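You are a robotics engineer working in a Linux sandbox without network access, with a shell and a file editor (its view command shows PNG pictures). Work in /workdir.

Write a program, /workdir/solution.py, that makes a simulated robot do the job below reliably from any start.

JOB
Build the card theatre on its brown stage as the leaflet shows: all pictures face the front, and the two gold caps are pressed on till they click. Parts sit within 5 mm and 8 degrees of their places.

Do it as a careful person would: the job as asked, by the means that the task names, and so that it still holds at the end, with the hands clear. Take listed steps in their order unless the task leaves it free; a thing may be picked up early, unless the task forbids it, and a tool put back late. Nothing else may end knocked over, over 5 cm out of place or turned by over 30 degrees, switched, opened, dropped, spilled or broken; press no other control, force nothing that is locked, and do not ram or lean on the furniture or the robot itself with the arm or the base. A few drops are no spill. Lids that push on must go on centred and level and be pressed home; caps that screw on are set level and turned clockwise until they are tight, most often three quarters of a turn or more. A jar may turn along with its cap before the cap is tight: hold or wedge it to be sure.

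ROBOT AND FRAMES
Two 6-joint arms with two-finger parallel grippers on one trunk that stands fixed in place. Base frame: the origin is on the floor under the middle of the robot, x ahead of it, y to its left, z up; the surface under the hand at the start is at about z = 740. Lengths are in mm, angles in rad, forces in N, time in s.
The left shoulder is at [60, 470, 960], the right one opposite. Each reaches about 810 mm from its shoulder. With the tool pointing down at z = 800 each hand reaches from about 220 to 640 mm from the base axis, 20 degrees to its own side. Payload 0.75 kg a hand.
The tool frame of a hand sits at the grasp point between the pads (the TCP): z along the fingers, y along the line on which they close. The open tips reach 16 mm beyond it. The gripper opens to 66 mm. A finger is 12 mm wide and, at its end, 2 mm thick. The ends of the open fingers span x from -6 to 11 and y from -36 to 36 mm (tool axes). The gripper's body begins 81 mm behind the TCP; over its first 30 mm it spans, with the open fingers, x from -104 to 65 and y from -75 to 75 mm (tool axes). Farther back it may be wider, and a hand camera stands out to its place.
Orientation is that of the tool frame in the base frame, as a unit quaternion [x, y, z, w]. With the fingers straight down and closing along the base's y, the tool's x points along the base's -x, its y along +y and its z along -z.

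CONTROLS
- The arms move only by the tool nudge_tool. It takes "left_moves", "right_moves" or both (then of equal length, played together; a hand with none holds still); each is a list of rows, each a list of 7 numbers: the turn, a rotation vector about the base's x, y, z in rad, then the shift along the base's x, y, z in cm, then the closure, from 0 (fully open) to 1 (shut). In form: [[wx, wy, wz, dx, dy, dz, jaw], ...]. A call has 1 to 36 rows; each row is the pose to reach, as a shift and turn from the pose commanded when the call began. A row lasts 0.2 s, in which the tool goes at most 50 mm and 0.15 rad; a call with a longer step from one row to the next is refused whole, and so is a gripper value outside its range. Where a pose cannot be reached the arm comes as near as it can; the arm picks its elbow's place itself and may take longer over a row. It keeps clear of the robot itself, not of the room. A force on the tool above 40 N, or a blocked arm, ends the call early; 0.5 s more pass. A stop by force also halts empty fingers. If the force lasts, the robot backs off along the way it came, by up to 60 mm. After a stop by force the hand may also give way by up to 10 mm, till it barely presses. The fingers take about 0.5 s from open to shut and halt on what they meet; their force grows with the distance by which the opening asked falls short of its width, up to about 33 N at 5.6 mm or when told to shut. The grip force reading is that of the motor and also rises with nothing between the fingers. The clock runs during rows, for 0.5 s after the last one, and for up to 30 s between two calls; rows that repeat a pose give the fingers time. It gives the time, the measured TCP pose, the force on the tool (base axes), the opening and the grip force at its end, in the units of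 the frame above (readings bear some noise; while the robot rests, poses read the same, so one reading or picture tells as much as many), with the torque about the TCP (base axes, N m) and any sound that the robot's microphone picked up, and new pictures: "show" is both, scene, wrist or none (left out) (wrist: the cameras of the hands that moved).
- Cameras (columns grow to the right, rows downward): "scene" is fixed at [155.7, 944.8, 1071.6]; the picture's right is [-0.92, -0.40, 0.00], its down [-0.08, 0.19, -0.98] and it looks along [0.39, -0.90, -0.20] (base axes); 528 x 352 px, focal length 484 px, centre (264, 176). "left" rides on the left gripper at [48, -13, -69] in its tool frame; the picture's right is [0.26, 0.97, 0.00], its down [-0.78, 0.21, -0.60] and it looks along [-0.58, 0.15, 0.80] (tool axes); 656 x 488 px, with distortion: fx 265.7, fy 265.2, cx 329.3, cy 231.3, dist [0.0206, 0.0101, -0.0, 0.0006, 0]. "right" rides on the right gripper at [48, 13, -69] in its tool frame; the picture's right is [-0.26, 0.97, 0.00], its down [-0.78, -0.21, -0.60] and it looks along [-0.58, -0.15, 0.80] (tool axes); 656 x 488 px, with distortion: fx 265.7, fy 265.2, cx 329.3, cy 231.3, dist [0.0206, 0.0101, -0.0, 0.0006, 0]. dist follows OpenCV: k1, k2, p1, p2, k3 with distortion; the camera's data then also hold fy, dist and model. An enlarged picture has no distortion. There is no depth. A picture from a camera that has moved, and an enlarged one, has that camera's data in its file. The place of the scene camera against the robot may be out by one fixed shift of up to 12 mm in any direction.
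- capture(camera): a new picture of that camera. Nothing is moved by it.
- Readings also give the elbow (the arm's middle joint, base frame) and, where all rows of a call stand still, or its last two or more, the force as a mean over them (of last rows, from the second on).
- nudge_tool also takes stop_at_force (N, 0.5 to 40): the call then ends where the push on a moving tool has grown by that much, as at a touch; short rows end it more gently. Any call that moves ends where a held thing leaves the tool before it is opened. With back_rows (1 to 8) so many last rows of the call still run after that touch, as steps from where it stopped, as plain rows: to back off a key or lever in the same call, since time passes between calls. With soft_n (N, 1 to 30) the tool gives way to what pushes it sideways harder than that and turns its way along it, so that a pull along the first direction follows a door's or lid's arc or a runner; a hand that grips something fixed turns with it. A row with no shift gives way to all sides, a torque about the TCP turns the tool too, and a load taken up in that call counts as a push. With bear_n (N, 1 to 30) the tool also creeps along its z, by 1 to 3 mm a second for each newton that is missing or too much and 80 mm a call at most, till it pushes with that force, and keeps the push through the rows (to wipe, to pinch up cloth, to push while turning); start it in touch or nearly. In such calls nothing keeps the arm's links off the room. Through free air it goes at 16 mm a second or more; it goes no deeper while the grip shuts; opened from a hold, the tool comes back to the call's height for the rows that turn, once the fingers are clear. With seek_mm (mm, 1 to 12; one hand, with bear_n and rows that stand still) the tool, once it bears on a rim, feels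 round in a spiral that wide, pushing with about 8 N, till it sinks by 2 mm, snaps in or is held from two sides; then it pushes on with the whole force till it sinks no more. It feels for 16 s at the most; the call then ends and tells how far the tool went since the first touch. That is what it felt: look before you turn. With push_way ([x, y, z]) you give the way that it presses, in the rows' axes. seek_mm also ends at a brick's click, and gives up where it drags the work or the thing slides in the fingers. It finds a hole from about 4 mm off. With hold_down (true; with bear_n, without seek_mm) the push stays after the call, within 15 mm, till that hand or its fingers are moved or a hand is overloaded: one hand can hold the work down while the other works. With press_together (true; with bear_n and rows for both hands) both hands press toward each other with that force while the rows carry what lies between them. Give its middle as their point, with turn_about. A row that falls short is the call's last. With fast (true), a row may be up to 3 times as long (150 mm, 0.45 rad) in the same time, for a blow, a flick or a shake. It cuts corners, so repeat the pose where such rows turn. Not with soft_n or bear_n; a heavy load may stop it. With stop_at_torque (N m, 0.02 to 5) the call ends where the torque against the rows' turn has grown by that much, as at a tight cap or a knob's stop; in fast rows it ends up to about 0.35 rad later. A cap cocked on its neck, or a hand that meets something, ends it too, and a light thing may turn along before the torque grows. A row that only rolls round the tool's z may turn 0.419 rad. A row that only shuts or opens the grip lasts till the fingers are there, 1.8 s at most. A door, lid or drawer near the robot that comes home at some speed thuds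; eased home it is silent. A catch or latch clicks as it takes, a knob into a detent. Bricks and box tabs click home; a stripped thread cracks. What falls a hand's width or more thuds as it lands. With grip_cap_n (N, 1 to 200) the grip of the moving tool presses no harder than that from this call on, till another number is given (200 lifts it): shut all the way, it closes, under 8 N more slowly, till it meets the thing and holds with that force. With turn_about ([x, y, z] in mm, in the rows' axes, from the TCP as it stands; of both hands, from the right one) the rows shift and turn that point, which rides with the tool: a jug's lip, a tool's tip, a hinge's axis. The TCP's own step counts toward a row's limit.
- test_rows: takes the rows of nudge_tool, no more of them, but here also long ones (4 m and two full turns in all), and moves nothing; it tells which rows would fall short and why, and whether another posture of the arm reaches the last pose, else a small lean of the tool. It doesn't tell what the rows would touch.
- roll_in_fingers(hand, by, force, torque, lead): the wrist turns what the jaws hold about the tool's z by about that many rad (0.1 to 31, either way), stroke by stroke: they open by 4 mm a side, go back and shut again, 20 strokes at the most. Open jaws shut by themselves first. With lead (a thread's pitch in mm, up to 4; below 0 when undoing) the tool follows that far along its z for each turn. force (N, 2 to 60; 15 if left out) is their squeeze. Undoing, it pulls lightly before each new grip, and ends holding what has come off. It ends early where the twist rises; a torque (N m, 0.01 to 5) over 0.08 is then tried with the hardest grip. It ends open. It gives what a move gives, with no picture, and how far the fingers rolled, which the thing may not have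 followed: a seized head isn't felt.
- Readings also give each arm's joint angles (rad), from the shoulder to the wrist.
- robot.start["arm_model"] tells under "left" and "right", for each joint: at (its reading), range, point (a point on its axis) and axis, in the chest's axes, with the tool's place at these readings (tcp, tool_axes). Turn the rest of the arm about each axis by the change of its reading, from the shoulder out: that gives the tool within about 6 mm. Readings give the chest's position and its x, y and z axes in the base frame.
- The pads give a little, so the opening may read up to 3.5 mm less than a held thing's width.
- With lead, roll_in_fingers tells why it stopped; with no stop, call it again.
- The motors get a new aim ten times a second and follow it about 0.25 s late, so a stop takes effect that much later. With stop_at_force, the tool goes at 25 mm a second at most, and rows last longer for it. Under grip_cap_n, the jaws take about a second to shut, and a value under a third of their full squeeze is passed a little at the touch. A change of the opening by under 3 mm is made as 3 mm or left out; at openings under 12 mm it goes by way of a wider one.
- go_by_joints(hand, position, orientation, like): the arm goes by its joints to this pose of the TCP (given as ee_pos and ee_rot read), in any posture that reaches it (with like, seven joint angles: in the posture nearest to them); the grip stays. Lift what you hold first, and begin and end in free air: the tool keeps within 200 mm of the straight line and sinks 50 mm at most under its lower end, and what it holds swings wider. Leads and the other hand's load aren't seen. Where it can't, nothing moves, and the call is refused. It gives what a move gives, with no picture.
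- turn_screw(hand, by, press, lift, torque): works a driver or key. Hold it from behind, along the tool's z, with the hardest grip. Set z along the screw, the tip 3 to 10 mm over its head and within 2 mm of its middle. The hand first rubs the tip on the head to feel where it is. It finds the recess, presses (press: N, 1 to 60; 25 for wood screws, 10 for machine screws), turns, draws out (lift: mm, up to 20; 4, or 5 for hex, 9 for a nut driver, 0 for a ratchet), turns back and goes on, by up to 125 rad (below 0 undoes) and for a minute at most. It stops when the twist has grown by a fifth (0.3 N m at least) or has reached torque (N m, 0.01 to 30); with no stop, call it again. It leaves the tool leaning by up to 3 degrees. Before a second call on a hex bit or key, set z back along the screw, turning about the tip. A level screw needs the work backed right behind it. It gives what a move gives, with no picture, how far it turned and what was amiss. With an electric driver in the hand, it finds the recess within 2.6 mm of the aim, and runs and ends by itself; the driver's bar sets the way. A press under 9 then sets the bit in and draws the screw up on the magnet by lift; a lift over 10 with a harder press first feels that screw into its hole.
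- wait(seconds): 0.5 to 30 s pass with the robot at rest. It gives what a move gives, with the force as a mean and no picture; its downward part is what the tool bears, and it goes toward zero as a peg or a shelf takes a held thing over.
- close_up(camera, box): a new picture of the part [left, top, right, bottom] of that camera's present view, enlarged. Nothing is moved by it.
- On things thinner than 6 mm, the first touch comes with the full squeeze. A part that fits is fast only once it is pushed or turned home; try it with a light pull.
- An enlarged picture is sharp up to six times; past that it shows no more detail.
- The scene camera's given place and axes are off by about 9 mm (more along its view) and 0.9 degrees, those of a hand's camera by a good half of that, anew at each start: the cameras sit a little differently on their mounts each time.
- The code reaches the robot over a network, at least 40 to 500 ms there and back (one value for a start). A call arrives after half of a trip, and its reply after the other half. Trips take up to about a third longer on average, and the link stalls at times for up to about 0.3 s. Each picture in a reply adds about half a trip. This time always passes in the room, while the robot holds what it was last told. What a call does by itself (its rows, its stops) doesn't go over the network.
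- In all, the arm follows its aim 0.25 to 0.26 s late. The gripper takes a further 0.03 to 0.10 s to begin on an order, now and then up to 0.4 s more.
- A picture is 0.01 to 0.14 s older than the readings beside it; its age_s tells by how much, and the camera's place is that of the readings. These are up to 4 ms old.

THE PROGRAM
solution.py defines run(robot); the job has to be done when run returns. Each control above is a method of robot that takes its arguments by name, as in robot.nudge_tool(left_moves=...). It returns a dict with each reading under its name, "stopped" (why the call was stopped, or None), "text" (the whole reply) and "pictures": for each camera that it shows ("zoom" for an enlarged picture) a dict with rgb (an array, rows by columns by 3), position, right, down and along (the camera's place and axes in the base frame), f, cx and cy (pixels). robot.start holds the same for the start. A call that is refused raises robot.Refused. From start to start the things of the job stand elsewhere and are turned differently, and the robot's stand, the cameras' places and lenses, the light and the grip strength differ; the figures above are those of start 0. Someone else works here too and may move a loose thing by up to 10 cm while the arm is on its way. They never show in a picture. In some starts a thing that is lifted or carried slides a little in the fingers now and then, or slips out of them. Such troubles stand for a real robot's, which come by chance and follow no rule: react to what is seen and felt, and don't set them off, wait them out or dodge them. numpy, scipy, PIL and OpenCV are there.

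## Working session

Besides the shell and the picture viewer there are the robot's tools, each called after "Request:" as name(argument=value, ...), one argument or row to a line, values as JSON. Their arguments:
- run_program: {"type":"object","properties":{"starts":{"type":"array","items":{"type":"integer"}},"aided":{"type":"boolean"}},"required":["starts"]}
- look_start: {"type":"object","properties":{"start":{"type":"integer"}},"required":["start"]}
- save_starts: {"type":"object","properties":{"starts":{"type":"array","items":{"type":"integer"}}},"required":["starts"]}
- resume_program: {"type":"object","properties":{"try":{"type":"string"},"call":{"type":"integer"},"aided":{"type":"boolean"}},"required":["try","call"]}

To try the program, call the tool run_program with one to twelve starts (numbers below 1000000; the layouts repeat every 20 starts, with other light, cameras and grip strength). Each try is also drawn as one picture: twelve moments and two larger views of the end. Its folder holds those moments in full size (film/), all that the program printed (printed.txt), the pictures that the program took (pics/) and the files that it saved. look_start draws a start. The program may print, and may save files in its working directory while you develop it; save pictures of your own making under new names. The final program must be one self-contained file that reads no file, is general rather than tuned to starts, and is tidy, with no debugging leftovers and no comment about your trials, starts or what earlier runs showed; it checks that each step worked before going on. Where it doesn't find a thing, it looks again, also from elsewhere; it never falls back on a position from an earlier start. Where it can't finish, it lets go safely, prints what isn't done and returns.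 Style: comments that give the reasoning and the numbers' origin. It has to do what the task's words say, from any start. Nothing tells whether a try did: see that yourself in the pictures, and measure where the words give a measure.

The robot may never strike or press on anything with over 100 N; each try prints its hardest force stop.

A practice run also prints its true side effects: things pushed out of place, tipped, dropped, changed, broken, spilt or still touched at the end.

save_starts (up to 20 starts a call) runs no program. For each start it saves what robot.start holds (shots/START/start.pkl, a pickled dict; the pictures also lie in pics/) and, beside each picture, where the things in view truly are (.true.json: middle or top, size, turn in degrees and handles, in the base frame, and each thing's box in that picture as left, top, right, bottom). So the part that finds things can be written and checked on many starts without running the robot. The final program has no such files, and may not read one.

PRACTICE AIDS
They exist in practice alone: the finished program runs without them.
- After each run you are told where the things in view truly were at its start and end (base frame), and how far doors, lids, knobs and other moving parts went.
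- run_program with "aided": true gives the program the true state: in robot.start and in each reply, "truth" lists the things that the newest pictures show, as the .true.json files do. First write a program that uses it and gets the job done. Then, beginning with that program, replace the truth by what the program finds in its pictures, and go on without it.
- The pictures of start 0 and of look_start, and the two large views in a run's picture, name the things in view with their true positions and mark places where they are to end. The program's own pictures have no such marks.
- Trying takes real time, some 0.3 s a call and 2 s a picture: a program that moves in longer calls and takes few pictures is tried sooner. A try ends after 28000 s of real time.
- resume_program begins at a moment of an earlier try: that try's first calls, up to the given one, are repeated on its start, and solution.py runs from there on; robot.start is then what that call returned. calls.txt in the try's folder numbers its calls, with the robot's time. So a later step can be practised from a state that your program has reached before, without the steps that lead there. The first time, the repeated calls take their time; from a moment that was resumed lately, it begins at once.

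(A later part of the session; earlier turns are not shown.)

View /tmp/m_scene.png

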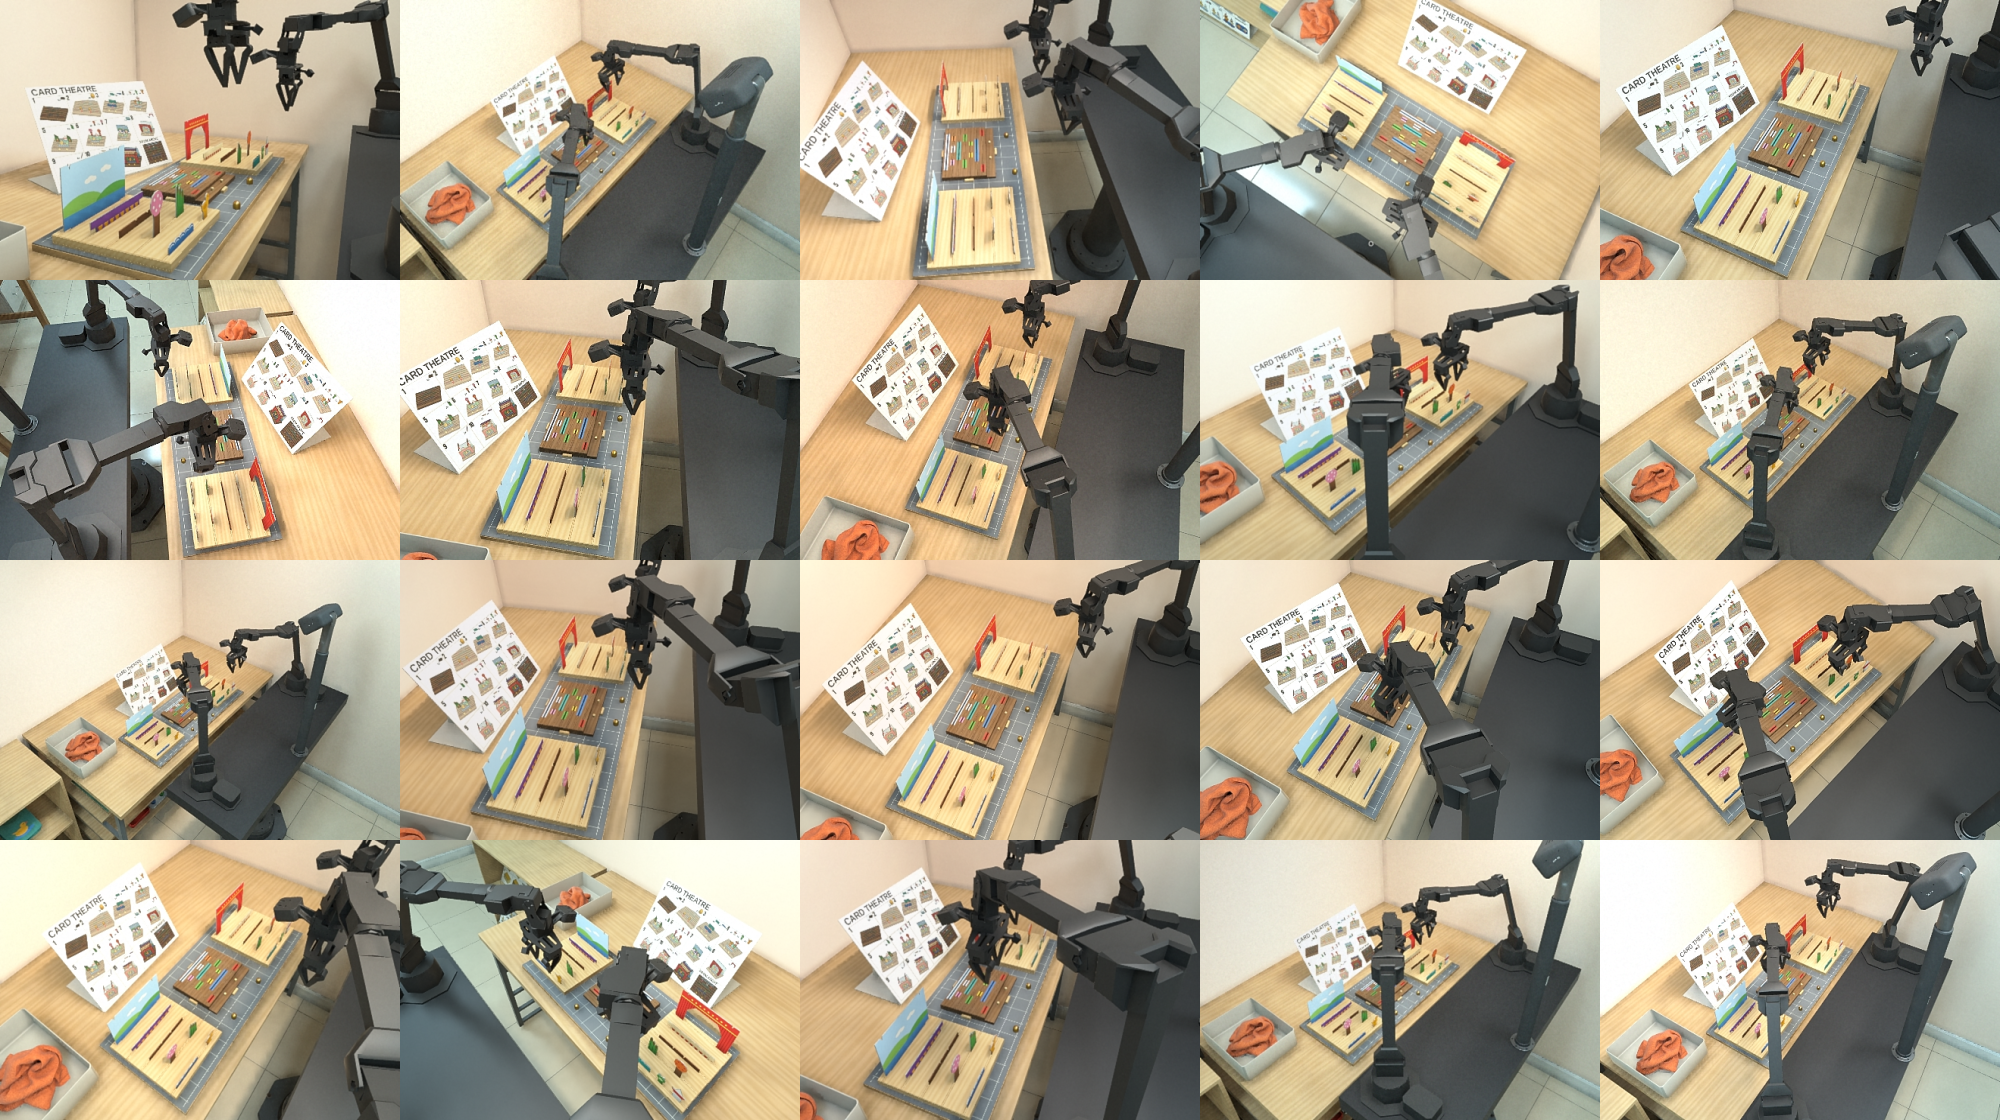

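View /tmp/m_left.png

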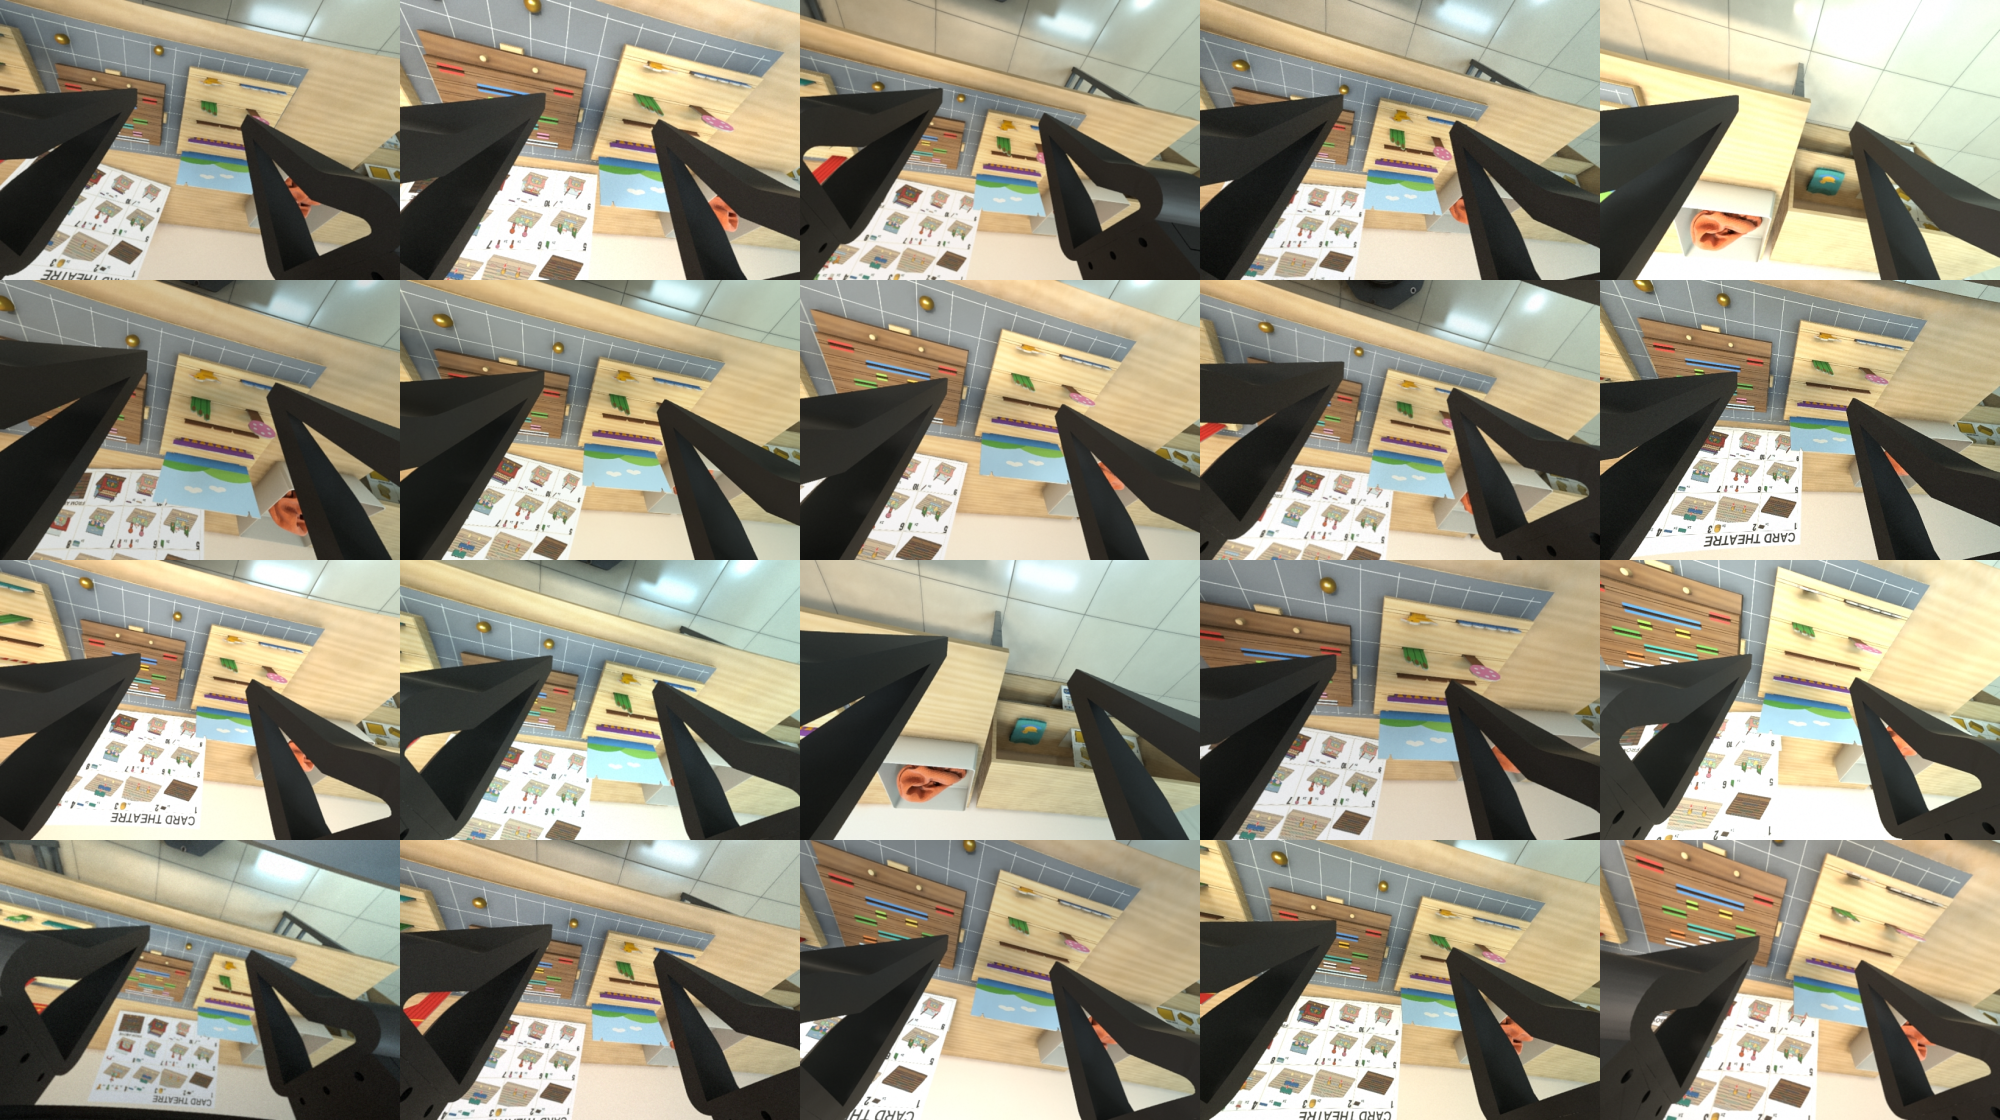

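```bash
cd /workdir && python3 -c "
import pickle,cv2
d=pickle.load(open('shots/6/start.pkl','rb'))
cv2.imwrite('/tmp/s6.png',cv2.resize(d['pictures']['scene']['rgb'][:,:,::-1],None,fx=2,fy=2))
"
cat > solution.py <<'E'
import numpy as np, cv2, pickle
def run(robot):
    print(robot.start.get('truth'))
    tiles=[]
    for j in range(4):
        row=[]
        for i in range(3):
            r=robot.close_up(camera='scene',box=[i*66,60+j*44,i*66+66,60+j*44+44])
            p=r['pictures']['zoom']
            if i+j==0: print(r['text'],{k:v for k,v in p.items() if k!='rgb'},p['rgb'].shape)
            row.append(p['rgb'])
        tiles.append(np.hstack(row))
    cv2.imwrite('leaf.png',np.vstack(tiles)[:,:,::-1])
    r=robot.close_up(camera='scene',box=[170,150,300,240])
    r=robot.close_up(camera='scene',box=[200,70,320,150])
    r=robot.close_up(camera='scene',box=[110,180,290,340])
    r=robot.close_up(camera='left',box=[0,0,328,244])
    print(r['text'],{k:v for k,v in r['pictures']['zoom'].items() if k!='rgb'},r['pictures']['zoom']['rgb'].shape)
E
```

```text
(no output)
```

Request:
run_program(
  starts=[6],
  aided=true,
)

```text
start 6: the program ran to its end; ended at 9 s after 16 calls; force stops 0; side effects: none; picture: runs/004_start6/film.png
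truly, at the start (base frame, mm): blue waves card middle [390.0, 302.0, 775.0], turned -90.0 degrees; teal waves card middle [390.0, -227.0, 779.0], turned -90.0 degrees; duck figure middle [390.0, 189.0, 790.0], turned -90.0 degrees; frog figure middle [390.0, -307.0, 787.0], turned -90.0 degrees; boat figure middle [390.0, -367.0, 797.0], turned -90.0 degrees; reeds card middle [445.0, 197.0, 800.0], turned -90.0 degrees; reeds card middle [445.0, -227.0, 800.0], turned -90.0 degrees; blossom tree middle [443.0, 297.0, 808.0], turned -90.0 degrees; autumn tree middle [443.0, -327.0, 808.0], turned -90.0 degrees; backdrop middle [608.0, 257.0, 827.0], turned -90.0 degrees; curtain arch middle [613.0, -287.0, 827.0], turned -90.0 degrees; roof rail middle [500.0, 257.0, 773.0], turned -90.0 degrees; roof rail middle [500.0, -287.0, 773.0], turned -90.0 degrees; purple bunting card middle [555.0, 257.0, 779.0], turned -90.0 degrees; cream bunting card middle [555.0, -287.0, 779.0], turned -90.0 degrees; footlight cap middle [375.0, 69.0, 765.0], turned -90.0 degrees
truly, at the end (base frame, mm): blue waves card middle [390.0, 302.0, 775.0], turned -90.0 degrees; teal waves card middle [390.0, -227.0, 779.0], turned -90.0 degrees; duck figure middle [390.0, 189.0, 790.0], turned -90.0 degrees; frog figure middle [390.0, -307.0, 787.0], turned -90.0 degrees; boat figure middle [390.0, -367.0, 797.0], turned -90.0 degrees; reeds card middle [445.0, 197.0, 800.0], turned -90.0 degrees; reeds card middle [445.0, -227.0, 800.0], turned -90.0 degrees; blossom tree middle [443.0, 297.0, 808.0], turned -90.0 degrees; autumn tree middle [443.0, -327.0, 808.0], turned -90.0 degrees; backdrop middle [608.0, 257.0, 827.0], turned -90.0 degrees; curtain arch middle [613.0, -287.0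, 827.0], turned -90.0 degrees; roof rail middle [500.0, 257.0, 773.0], turned -90.0 degrees; roof rail middle [500.0, -287.0, 773.0], turned -90.0 degrees; purple bunting card middle [555.0, 257.0, 779.0], turned -90.0 degrees; cream bunting card middle [555.0, -287.0, 779.0], turned -90.0 degrees; footlight cap middle [375.0, 69.0, 765.0], turned -90.0 degrees
 2.0, 61.0], 'yaw': -90.0, 'tilt': 0, 'foot_top_z': [760.0, 821.0]}, {'name': 'frog figure', 'centre': [390.0, -307.0, 787.0], 'size': [29.0, 2.0, 55.0], 'yaw': -90.0, 'tilt': 0, 'foot_top_z': [760.0, 815.0]}, {'name': 'boat figure', 'centre': [390.0, -367.0, 797.0], 'size': [48.0, 2.0, 74.0], 'yaw': -90.0, 'tilt': 0, 'foot_top_z': [760.0, 834.0]}, {'name': 'reeds card', 'centre': [445.0, 197.0, 800.0], 'size': [34.0, 2.0, 80.0], 'yaw': -90.0, 'tilt': 0, 'foot_top_z': [760.0, 840.0]}, {'name': 'reeds card', 'centre': [445.0, -227.0, 800.0], 'size': [34.0, 2.0, 80.0], 'yaw': -90.0, 'tilt': 0, 'foot_top_z': [760.0, 840.0]}, {'name': 'blossom tree', 'centre': [443.0, 297.0, 808.0], 'size': [42.0, 2.0, 95.0], 'yaw': -90.0, 'tilt': 2, 'foot_top_z': [760.0, 855.0]}, {'name': 'autumn tree', 'centre': [443.0, -327.0, 808.0], 'size': [42.0, 2.0, 95.0], 'yaw': -90.0, 'tilt': 2, 'foot_top_z': [760.0, 855.0]}, {'name': 'backdrop', 'centre': [608.0, 257.0, 827.0], 'size': [200.0, 2.0, 135.0], 'yaw': -90.0, 'tilt': 1, 'foot_top_z': [760.0, 895.0]}, {'name': 'curtain arch', 'centre': [613.0, -287.0, 827.0], 'size': [200.0, 2.0, 135.0], 'yaw': -90.0, 'tilt': 2, 'foot_top_z': [760.0, 895.0]}, {'name': 'roof rail', 'centre': [500.0, 257.0, 773.0], 'size': [156.0, 2.0, 27.0], 'yaw': -90.0, 'tilt': 0, 'foot_top_z': [760.0, 787.0]}, {'name': 'roof rail', 'centre': [500.0, -287.0, 773.0], 'size': [156.0, 2.0, 27.0], 'yaw': -90.0, 'tilt':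 0, 'foot_top_z': [760.0, 787.0]}, {'name': 'purple bunting card', 'centre': [555.0, 257.0, 779.0], 'size': [180.0, 2.0, 38.0], 'yaw': -90.0, 'tilt': 0, 'foot_top_z': [760.0, 798.0]}, {'name': 'cream bunting card', 'centre': [555.0, -287.0, 779.0], 'size': [180.0, 2.0, 38.0], 'yaw': -90.0, 'tilt': 0, 'foot_top_z': [760.0, 798.0]}, {'name': 'footlight cap', 'centre': [375.0, 69.0, 765.0], 'size': [18.0, 18.0, 18.0], 'yaw': -90.0, 'tilt': 0, 'foot_top_z': [756.0, 774.0]}]
8.00 times; it has an f, cx and cy of its own {'position': array([ 328.7,  756.7, 1451.1]), 'right': array([-0.9863, -0.165 ,  0.    ]), 'down': array([-0.1042,  0.6229, -0.7753]), 'along': array([ 0.1279, -0.7647, -0.6316]), 'f': 3362.0, 'cx': 2112.0, 'cy': 928.0, 'age_s': 0.06} (352, 528, 3)
2.04 times; it has an f, cx and cy of its own {'position': array([ 283.5,  112.1, 1071.5]), 'right': array([-0.2525,  0.9673,  0.0222]), 'down': array([0.7846, 0.1912, 0.5899]), 'along': array([ 0.5664,  0.1663, -0.8072]), 'f': 541.5, 'cx': 649.9, 'cy': 462.8, 'age_s': 0.045} (489, 656, 3)
```

```bash
cd /workdir && ls -R runs/004_start6 | head -80; cat runs/004_start6/calls.txt | head -5
```

```text
runs/004_start6:
calls.txt
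film
film.png
leaf.png
pics
printed.txt
solution.py

runs/004_start6/film:
00_0s.png
01_0s.png
02_0s.png
03_5s.png
04_5s.png
05_5s.png
06_5s.png
07_5s.png
08_5s.png
09_9s.png
10_9s.png
11_9s.png

runs/004_start6/pics:
000_left.json
000_left.png
000_right.json
000_right.png
000_scene.json
000_scene.png
001_zoom.json
001_zoom.png
002_zoom.json
002_zoom.png
003_zoom.json
003_zoom.png
004_zoom.json
004_zoom.png
005_zoom.json
005_zoom.png
006_zoom.json
006_zoom.png
007_zoom.json
007_zoom.png
008_zoom.json
008_zoom.png
009_zoom.json
009_zoom.png
010_zoom.json
010_zoom.png
012_zoom.json
012_zoom.png
013_zoom.json
013_zoom.png
014_zoom.json
014_zoom.png
015_zoom.json
015_zoom.png
016_zoom.json
016_zoom.png
017_zoom.json
017_zoom.png
1 0.2 s close_up
2 0.8 s close_up
3 1.4 s close_up
4 1.9 s close_up
5 2.4 s close_up
```

View /workdir/runs/004_start6/leaf.png

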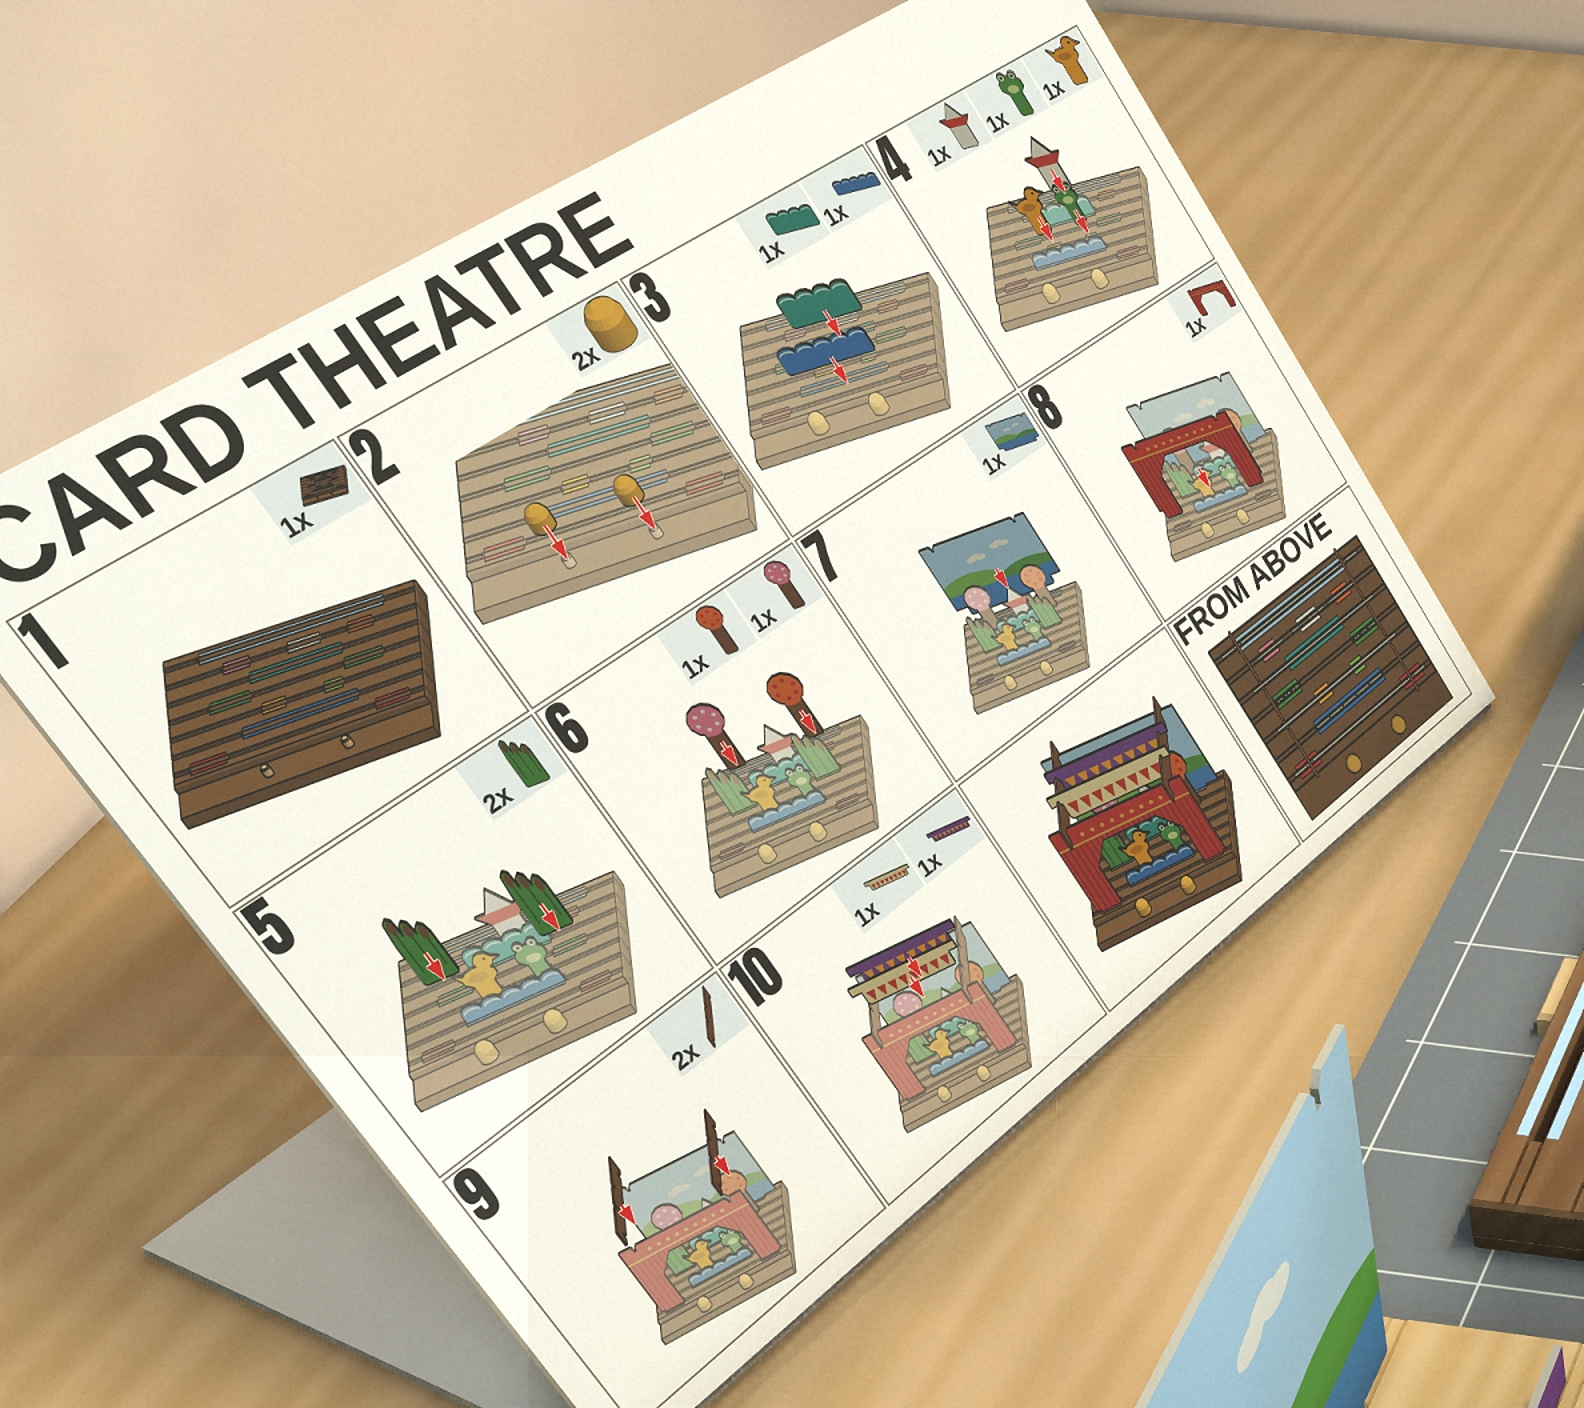

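```bash
cd /workdir && python3 -c "
import cv2,numpy as np
a=[cv2.imread(f'runs/004_start6/pics/0{i}_zoom.png') for i in (14,15,16,17)]
print([x.shape for x in a])
a=[cv2.resize(x,(int(x.shape[1]*600/x.shape[0]),600),interpolation=cv2.INTER_CUBIC) for x in a]
W=1800
r=[np.hstack(a[:2]),np.hstack(a[2:])]
r=[np.pad(x,((0,0),(0,W-x.shape[1]),(0,0))) for x in r]
cv2.imwrite('/tmp/a.png',np.vstack(r))
"
```

```text
[(352, 528, 3), (352, 528, 3), (352, 528, 3), (489, 656, 3)]
```

View /tmp/a.png

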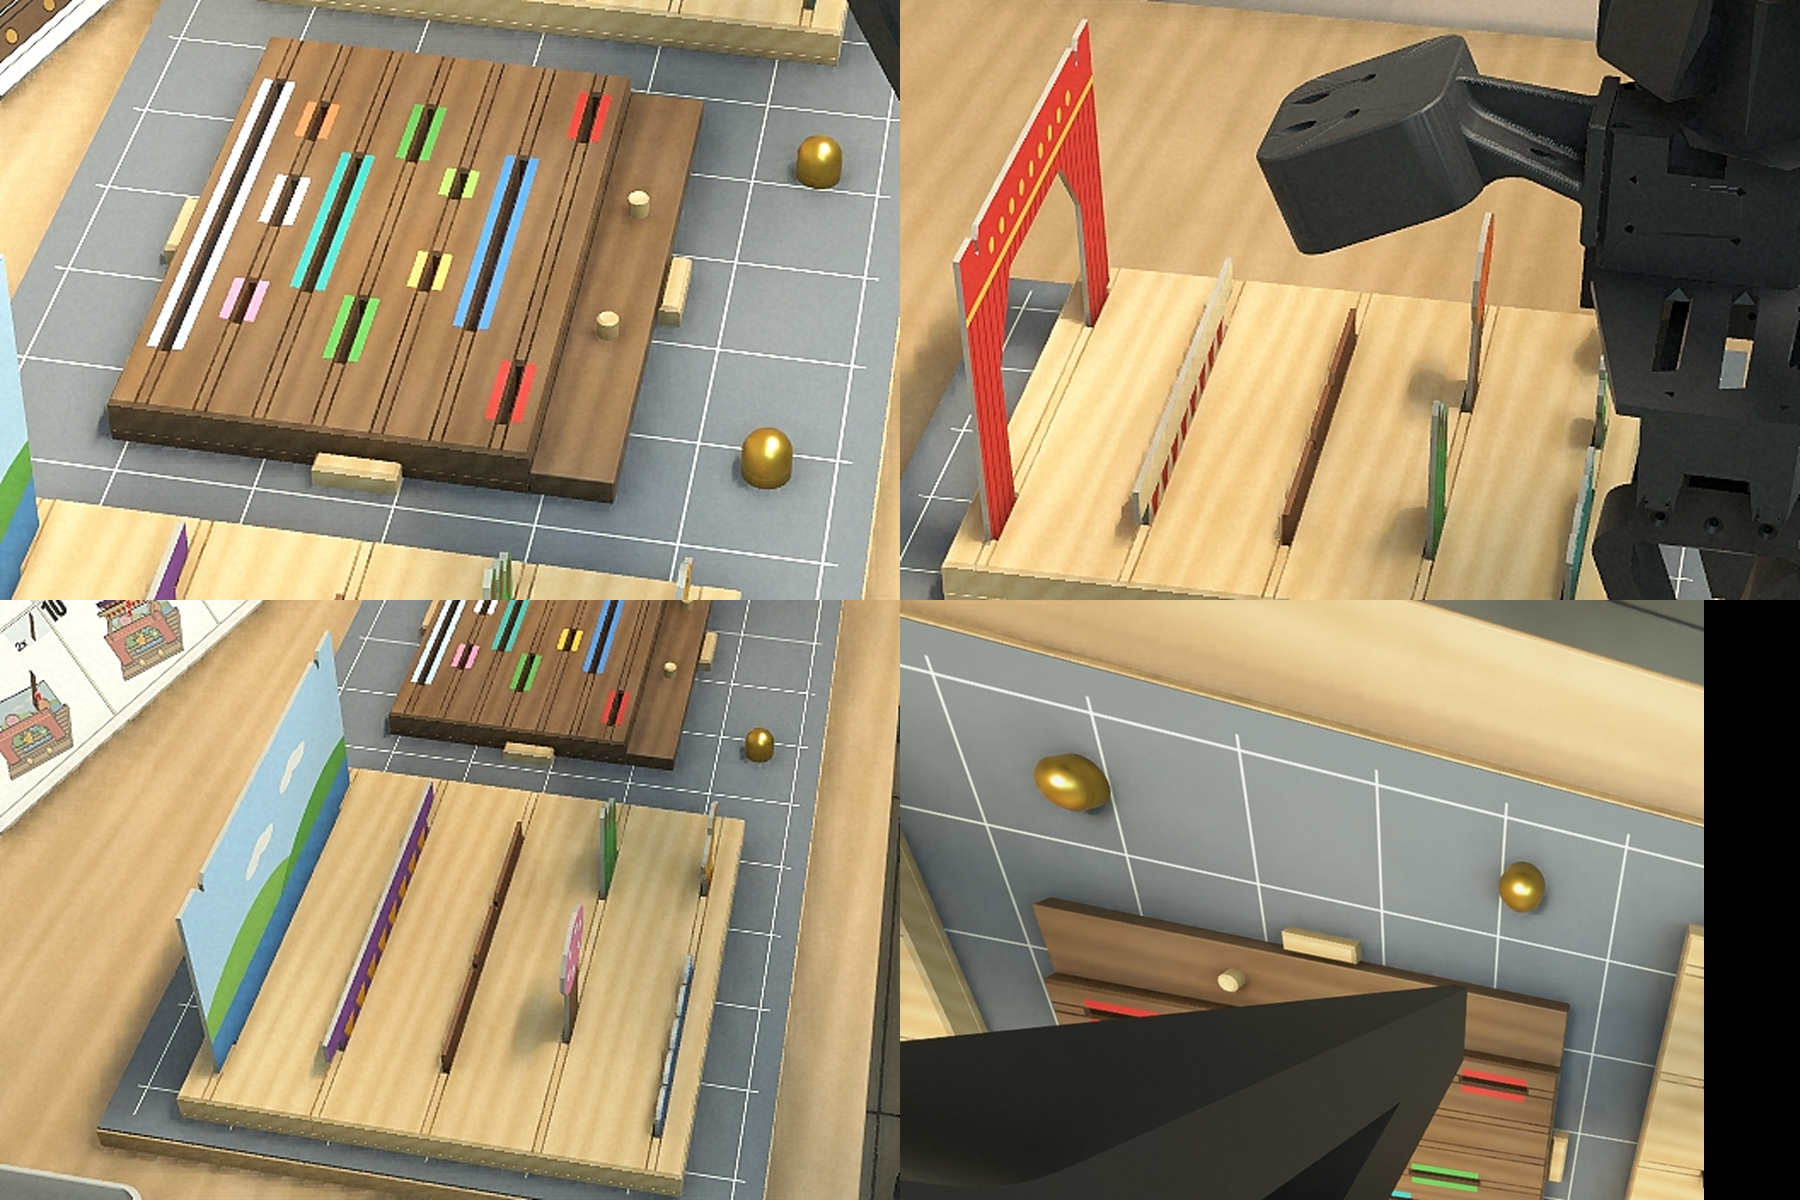

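View /workdir/runs/004_start6/film.png

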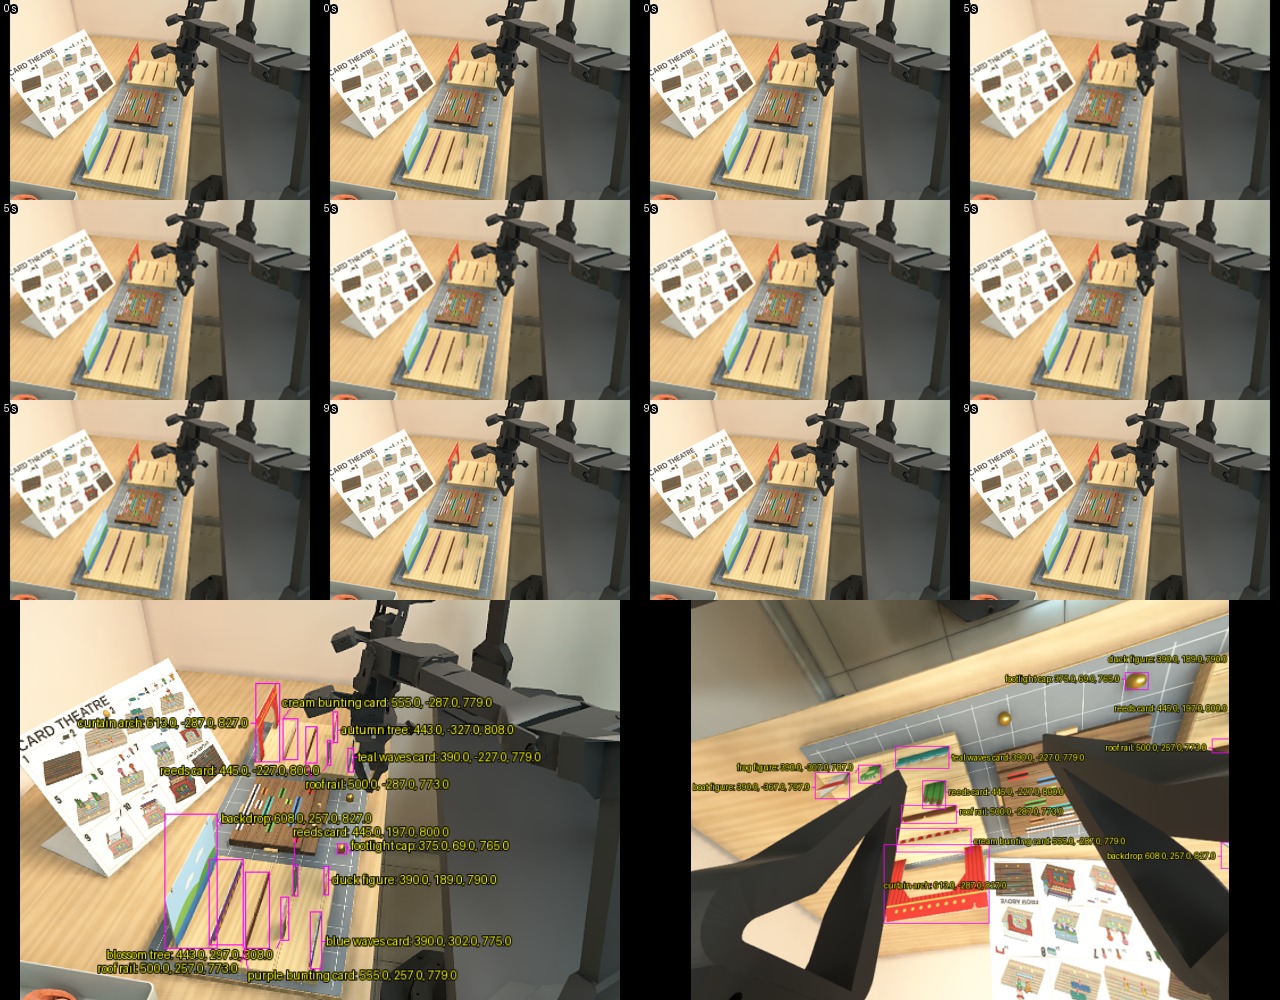

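```bash
cd /workdir && grep -o '{"name": "theatre board[^}]*}' shots/*/pics/*.true.json | head -3; cat shots/*/pics/*.true.json | grep -o '"name": "[^"]*"' | sort | uniq -c
mkdir -p dev && cat > dev/e0.py <<'E'
import numpy as np, cv2, pickle, time, os, sys
from scipy.spatial.transform import Rotation as Rot
def rv(v): return Rot.from_rotvec(v).as_matrix()
class Arm:
    def __init__(s,robot,side):
        s.robot=robot; s.side=side; s.r=robot.start
        s.p,s.R=s.read(); s.jaw=0
    def read(s):
        return np.array(s.r[s.side+'_ee_pos']),Rot.from_quat(s.r[s.side+'_ee_rot']).as_matrix()
    def go(s,p=None,R=None,jaw=None,step=35,hold=0,**kw):
        p=s.p if p is None else np.array(p,float); R=s.R if R is None else R
        if jaw is not None: s.jaw=jaw
        w=Rot.from_matrix(R@s.R.T).as_rotvec(); d=p-s.p
        n=int(max(1,np.ceil(np.linalg.norm(w)/0.14),np.ceil(np.linalg.norm(d)/step)))
        rows=[[*map(float,w*k/n),*map(float,d*k/n/10),s.jaw] for k in list(range(1,n+1))+[n]*hold]
        t=time.time()
        s.r=s.robot.nudge_tool(**{s.side+'_moves':rows},**kw)
        s.p,s.R=p,R
        pm,Rm=s.read()
        print(s.side,'cmd',p.round(1),'err',(pm-p).round(1),np.degrees(Rot.from_matrix(Rm@R.T).as_rotvec()).round(2),'F',s.r[s.side+'_wrist_force'],'q',s.r[s.side+'_joint angles'],'gap',s.r[s.side+'_finger_gap'],s.r['stopped'],'t',s.r['t'],'%.1f'%(time.time()-t))
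        return s.r
DOWN=np.diag([-1.,1,-1])
def rz(a): return rv([0,0,np.radians(a)])
def rx(a): return rv([np.radians(a),0,0])
def ry(a): return rv([0,np.radians(a),0])
E
cat dev/e0.py > solution.py; cat >> solution.py <<'E'
def run(robot):
    print(os.getcwd(),os.cpu_count(),sys.version)
    L=Arm(robot,'left'); R=Arm(robot,'right'); log=[]
    def snap(a,tiles=0):
        t=time.time()
        r=robot.capture(camera=a.side); log.append((a.side,a.r,r))
        print('pic',time.time()-t,list(r.keys()))
        for j in range(tiles):
            for i in range(tiles):
                r=robot.close_up(camera=a.side,box=[656*i//tiles,488*j//tiles,656*(i+1)//tiles,488*(j+1)//tiles]); log.append((a.side,a.r,r))
    r=L.go([400,200,1000],rz(90)@DOWN); print(r['text'])
    snap(L)
    L.go(jaw=1); snap(L)
    L.go([450,30,900],rx(-25)@rz(90)@DOWN); snap(L)
    L.go([480,5,830],rx(-25)@rz(90)@DOWN); snap(L)
    for d in [1,1,1,1,1,1,-1,-1,-1,-1,-1,-1,-1,-1]:
        L.go(L.p+[d,0,0])
    for d in [1,1,1,1,1,1,-1,-1,-1,-1,-1,-1,-1,-1]:
        L.go(L.p+[0,0,d])
    L.go(hold=10)
    print(robot.test_rows(left_moves=[[0,0,0,30,0,0,1]])['text'])
    L.go([450,30,950],rz(0)@DOWN)
    L.go([450,30,900],rx(-25)@rz(-90)@DOWN); snap(L)
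    L.go([480,5,850],rx(-25)@rz(-90)@DOWN); snap(L)
    L.go([400,200,1000],DOWN)
    R.go([450,-60,900],rx(25)@rz(-90)@DOWN,jaw=1); snap(R)
    R.go([480,-35,830],rx(25)@rz(-90)@DOWN); snap(R)
    R.go([450,-60,950],DOWN)
    R.go([450,-60,900],rx(25)@rz(90)@DOWN); snap(R)
    pickle.dump(log,open('log.pkl','wb'))
E
```

```text
shots/2/pics/000_left.true.json:{"name": "theatre board", "centre": [600.0, -65.0, 757.0], "size": [800.0, 330.0, 34.0], "yaw": -90.0, "tilt": 0, "foot_top_z": [740.0, 774.0], "box": [-35, 68, 471, 327]}
shots/2/pics/000_right.true.json:{"name": "theatre board", "centre": [600.0, -65.0, 757.0], "size": [800.0, 330.0, 34.0], "yaw": -90.0, "tilt": 0, "foot_top_z": [740.0, 774.0], "box": [154, -3, 702, 332]}
shots/2/pics/000_scene.true.json:{"name": "theatre board", "centre": [600.0, -65.0, 757.0], "size": [800.0, 330.0, 34.0], "yaw": -90.0, "tilt": 0, "foot_top_z": [740.0, 774.0], "box": [148, 102, 311, 351]}
     60 "name": "autumn tree"
     60 "name": "backdrop"
     57 "name": "blossom tree"
     60 "name": "blue waves card"
     57 "name": "boat figure"
     60 "name": "cream bunting card"
     60 "name": "curtain arch"
     60 "name": "duck figure"
     66 "name": "footlight cap"
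     57 "name": "frog figure"
     60 "name": "purple bunting card"
    120 "name": "reeds card"
    120 "name": "roof rail"
     60 "name": "teal waves card"
      3 "name": "theatre board"
```

Request:
run_program(
  starts=[6],
  aided=true,
)

```text
start 6: the program ran to its end; ended at 68 s after 51 calls; force stops 0; side effects: none; picture: runs/005_start6/film.png
truly, at the start (base frame, mm): blue waves card middle [390.0, 302.0, 775.0], turned -90.0 degrees; teal waves card middle [390.0, -227.0, 779.0], turned -90.0 degrees; duck figure middle [390.0, 189.0, 790.0], turned -90.0 degrees; frog figure middle [390.0, -307.0, 787.0], turned -90.0 degrees; boat figure middle [390.0, -367.0, 797.0], turned -90.0 degrees; reeds card middle [445.0, 197.0, 800.0], turned -90.0 degrees; reeds card middle [445.0, -227.0, 800.0], turned -90.0 degrees; blossom tree middle [443.0, 297.0, 808.0], turned -90.0 degrees; autumn tree middle [443.0, -327.0, 808.0], turned -90.0 degrees; backdrop middle [608.0, 257.0, 827.0], turned -90.0 degrees; curtain arch middle [613.0, -287.0, 827.0], turned -90.0 degrees; roof rail middle [500.0, 257.0, 773.0], turned -90.0 degrees; roof rail middle [500.0, -287.0, 773.0], turned -90.0 degrees; purple bunting card middle [555.0, 257.0, 779.0], turned -90.0 degrees; cream bunting card middle [555.0, -287.0, 779.0], turned -90.0 degrees; footlight cap middle [375.0, 69.0, 765.0], turned -90.0 degrees
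truly, at the end (base frame, mm): blue waves card middle [390.0, 302.0, 775.0], turned -90.0 degrees; teal waves card middle [390.0, -227.0, 779.0], turned -90.0 degrees; duck figure middle [390.0, 189.0, 790.0], turned -90.0 degrees; frog figure middle [390.0, -307.0, 787.0], turned -90.0 degrees; boat figure middle [390.0, -367.0, 797.0], turned -90.0 degrees; reeds card middle [445.0, 197.0, 800.0], turned -90.0 degrees; blossom tree middle [443.0, 297.0, 808.0], turned -90.0 degrees; backdrop middle [608.0, 257.0, 827.0], turned -90.0 degrees; curtain arch middle [613.0, -287.0, 827.0], turned -90.0 degrees; roof rail middle [500.0, 257.0, 773.0], turned -90.0 degrees; purple bunting card middle [555.0, 257.0, 779.0], turned -90.0 degrees; footlight cap middle [375.0, 69.0, 765.0], turned -90.0 degrees; footlight cap middle [375.0, -99.0, 765.0], turned -90.0 degrees; theatre stage middle [515.0, -15.0, 765.0], turned -90.0 degrees; theatre board middle [500.0, -15.0, 757.0], turned -90.0 degrees; theatre leaflet middle [842.0, -19.0, 873.0], turned -107.0 degrees
2, 2.194] gap 0.0 None t 36.7 0.4
left cmd [478.   5. 830.] err [ -2.    4.2 -10.4] [2.24 0.41 0.74] F [8.0, -6.9, -1.5] q [0.745, 0.946, 0.0, 0.908, 0.337, 1.04, 2.194] gap 0.0 None t 37.7 0.4
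left cmd [478.   5. 829.] err [-2.1  4.2 -9.4] [2.32 0.49 0.72] F [4.8, -3.3, -0.6] q [0.745, 0.946, 0.0, 0.908, 0.337, 1.04, 2.194] gap 0.0 None t 38.8 0.6
left cmd [478.   5. 828.] err [-2.   4.  -8.3] [2.24 0.41 0.74] F [6.7, -4.6, 0.2] q [0.745, 0.946, 0.0, 0.908, 0.337, 1.037, 2.194] gap 0.0 None t 39.8 0.4
left cmd [478.   5. 828.] err [-2.3  4.1 -8.8] [2.24 0.41 0.74] F [6.8, -6.7, -0.7] q [0.745, 0.946, 0.0, 0.909, 0.339, 1.035, 2.192] gap 0.0 None t 42.8 1.1
left hand would fall short: row 1 (row 1: joint 2 at its end (1 is at the shoulder); short by 250.0 mm and 0.0 rad; no clear posture reaches the last pose from here)
left cmd [450.  30. 950.] err [  9.6  -6.1 -47.3] [-6.75  6.98 33.05] F [-3.9, 5.0, 0.8] q [0.787, 1.112, 0.0, 0.257, 0.164, 1.726, 1.393] gap 0.0 None t 45.6 1.0
left cmd [450.  30. 900.] err [  3.6  -6.6 -48.7] [ 7.75 22.   26.23] F [-11.3, 11.0, 0.0] q [0.723, 0.944, 0.0, 0.801, 0.396, 1.323, -0.396] gap 0.0 None t 48.9 1.4
pic 0.9497854709625244 ['stopped', 'text', 'taken', 'truth', 'pictures']
left cmd [480.   5. 850.] err [ -1.8  -3.6 -24.9] [ 6.57 21.2  25.36] F [-15.2, 12.7, 4.9] q [0.721, 1.225, 0.0, 0.335, 0.391, 1.477, -0.344] gap 0.0 None t 50.7 0.7
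pic 0.7374324798583984 ['stopped', 'text', 'taken', 'truth', 'pictures']
left cmd [ 400.  200. 1000.] err [  1.9  -4.5 -37.2] [-7.21  6.74 31.84] F [7.7, -3.9, 0.0] q [0.6, 0.286, 0.0, 1.525, 0.175, 1.314, 1.115] gap 0.0 None t 54.5 1.3
right cmd [450. -60. 900.] err [-6.6 -2.  -3.1] [-2.08  0.13  0.53] F [-8.0, -7.2, 0.1] q [0.71, 0.613, 0.0, 1.264, 0.356, 1.03, 2.122] gap 0.0 None t 57.7 1.4
pic 0.8143224716186523 ['stopped', 'text', 'taken', 'truth', 'pictures']
right cmd [480. -35. 830.] err [-7.3 -2.4 -2.6] [-2.16  0.35 -0.09] F [-8.8, -7.4, 0.8] q [0.709, 0.843, 0.0, 1.079, 0.367, 0.988, 2.114] gap 0.0 None t 59.8 0.8
pic 0.9479598999023438 ['stopped', 'text', 'taken', 'truth', 'pictures']
right cmd [450. -60. 950.] err [  0.   -3.  -11.8] [-0.57  1.03 -0.92] F [-2.3, -3.0, -3.3] q [0.805, 0.881, 0.0, 0.579, 0.007, 1.7, 0.82] gap 0.0 None t 63.6 1.5
right cmd [450. -60. 900.] err [-2.  -0.5 -4.7] [-0.35  1.81  0.07] F [5.8, 5.2, 1.6] q [0.693, 0.632, 0.0, 1.243, 0.403, 1.042, -1.04] gap 0.0 None t 66.9 1.7
pic 1.720660924911499 ['stopped', 'text', 'taken', 'truth', 'pictures']
```

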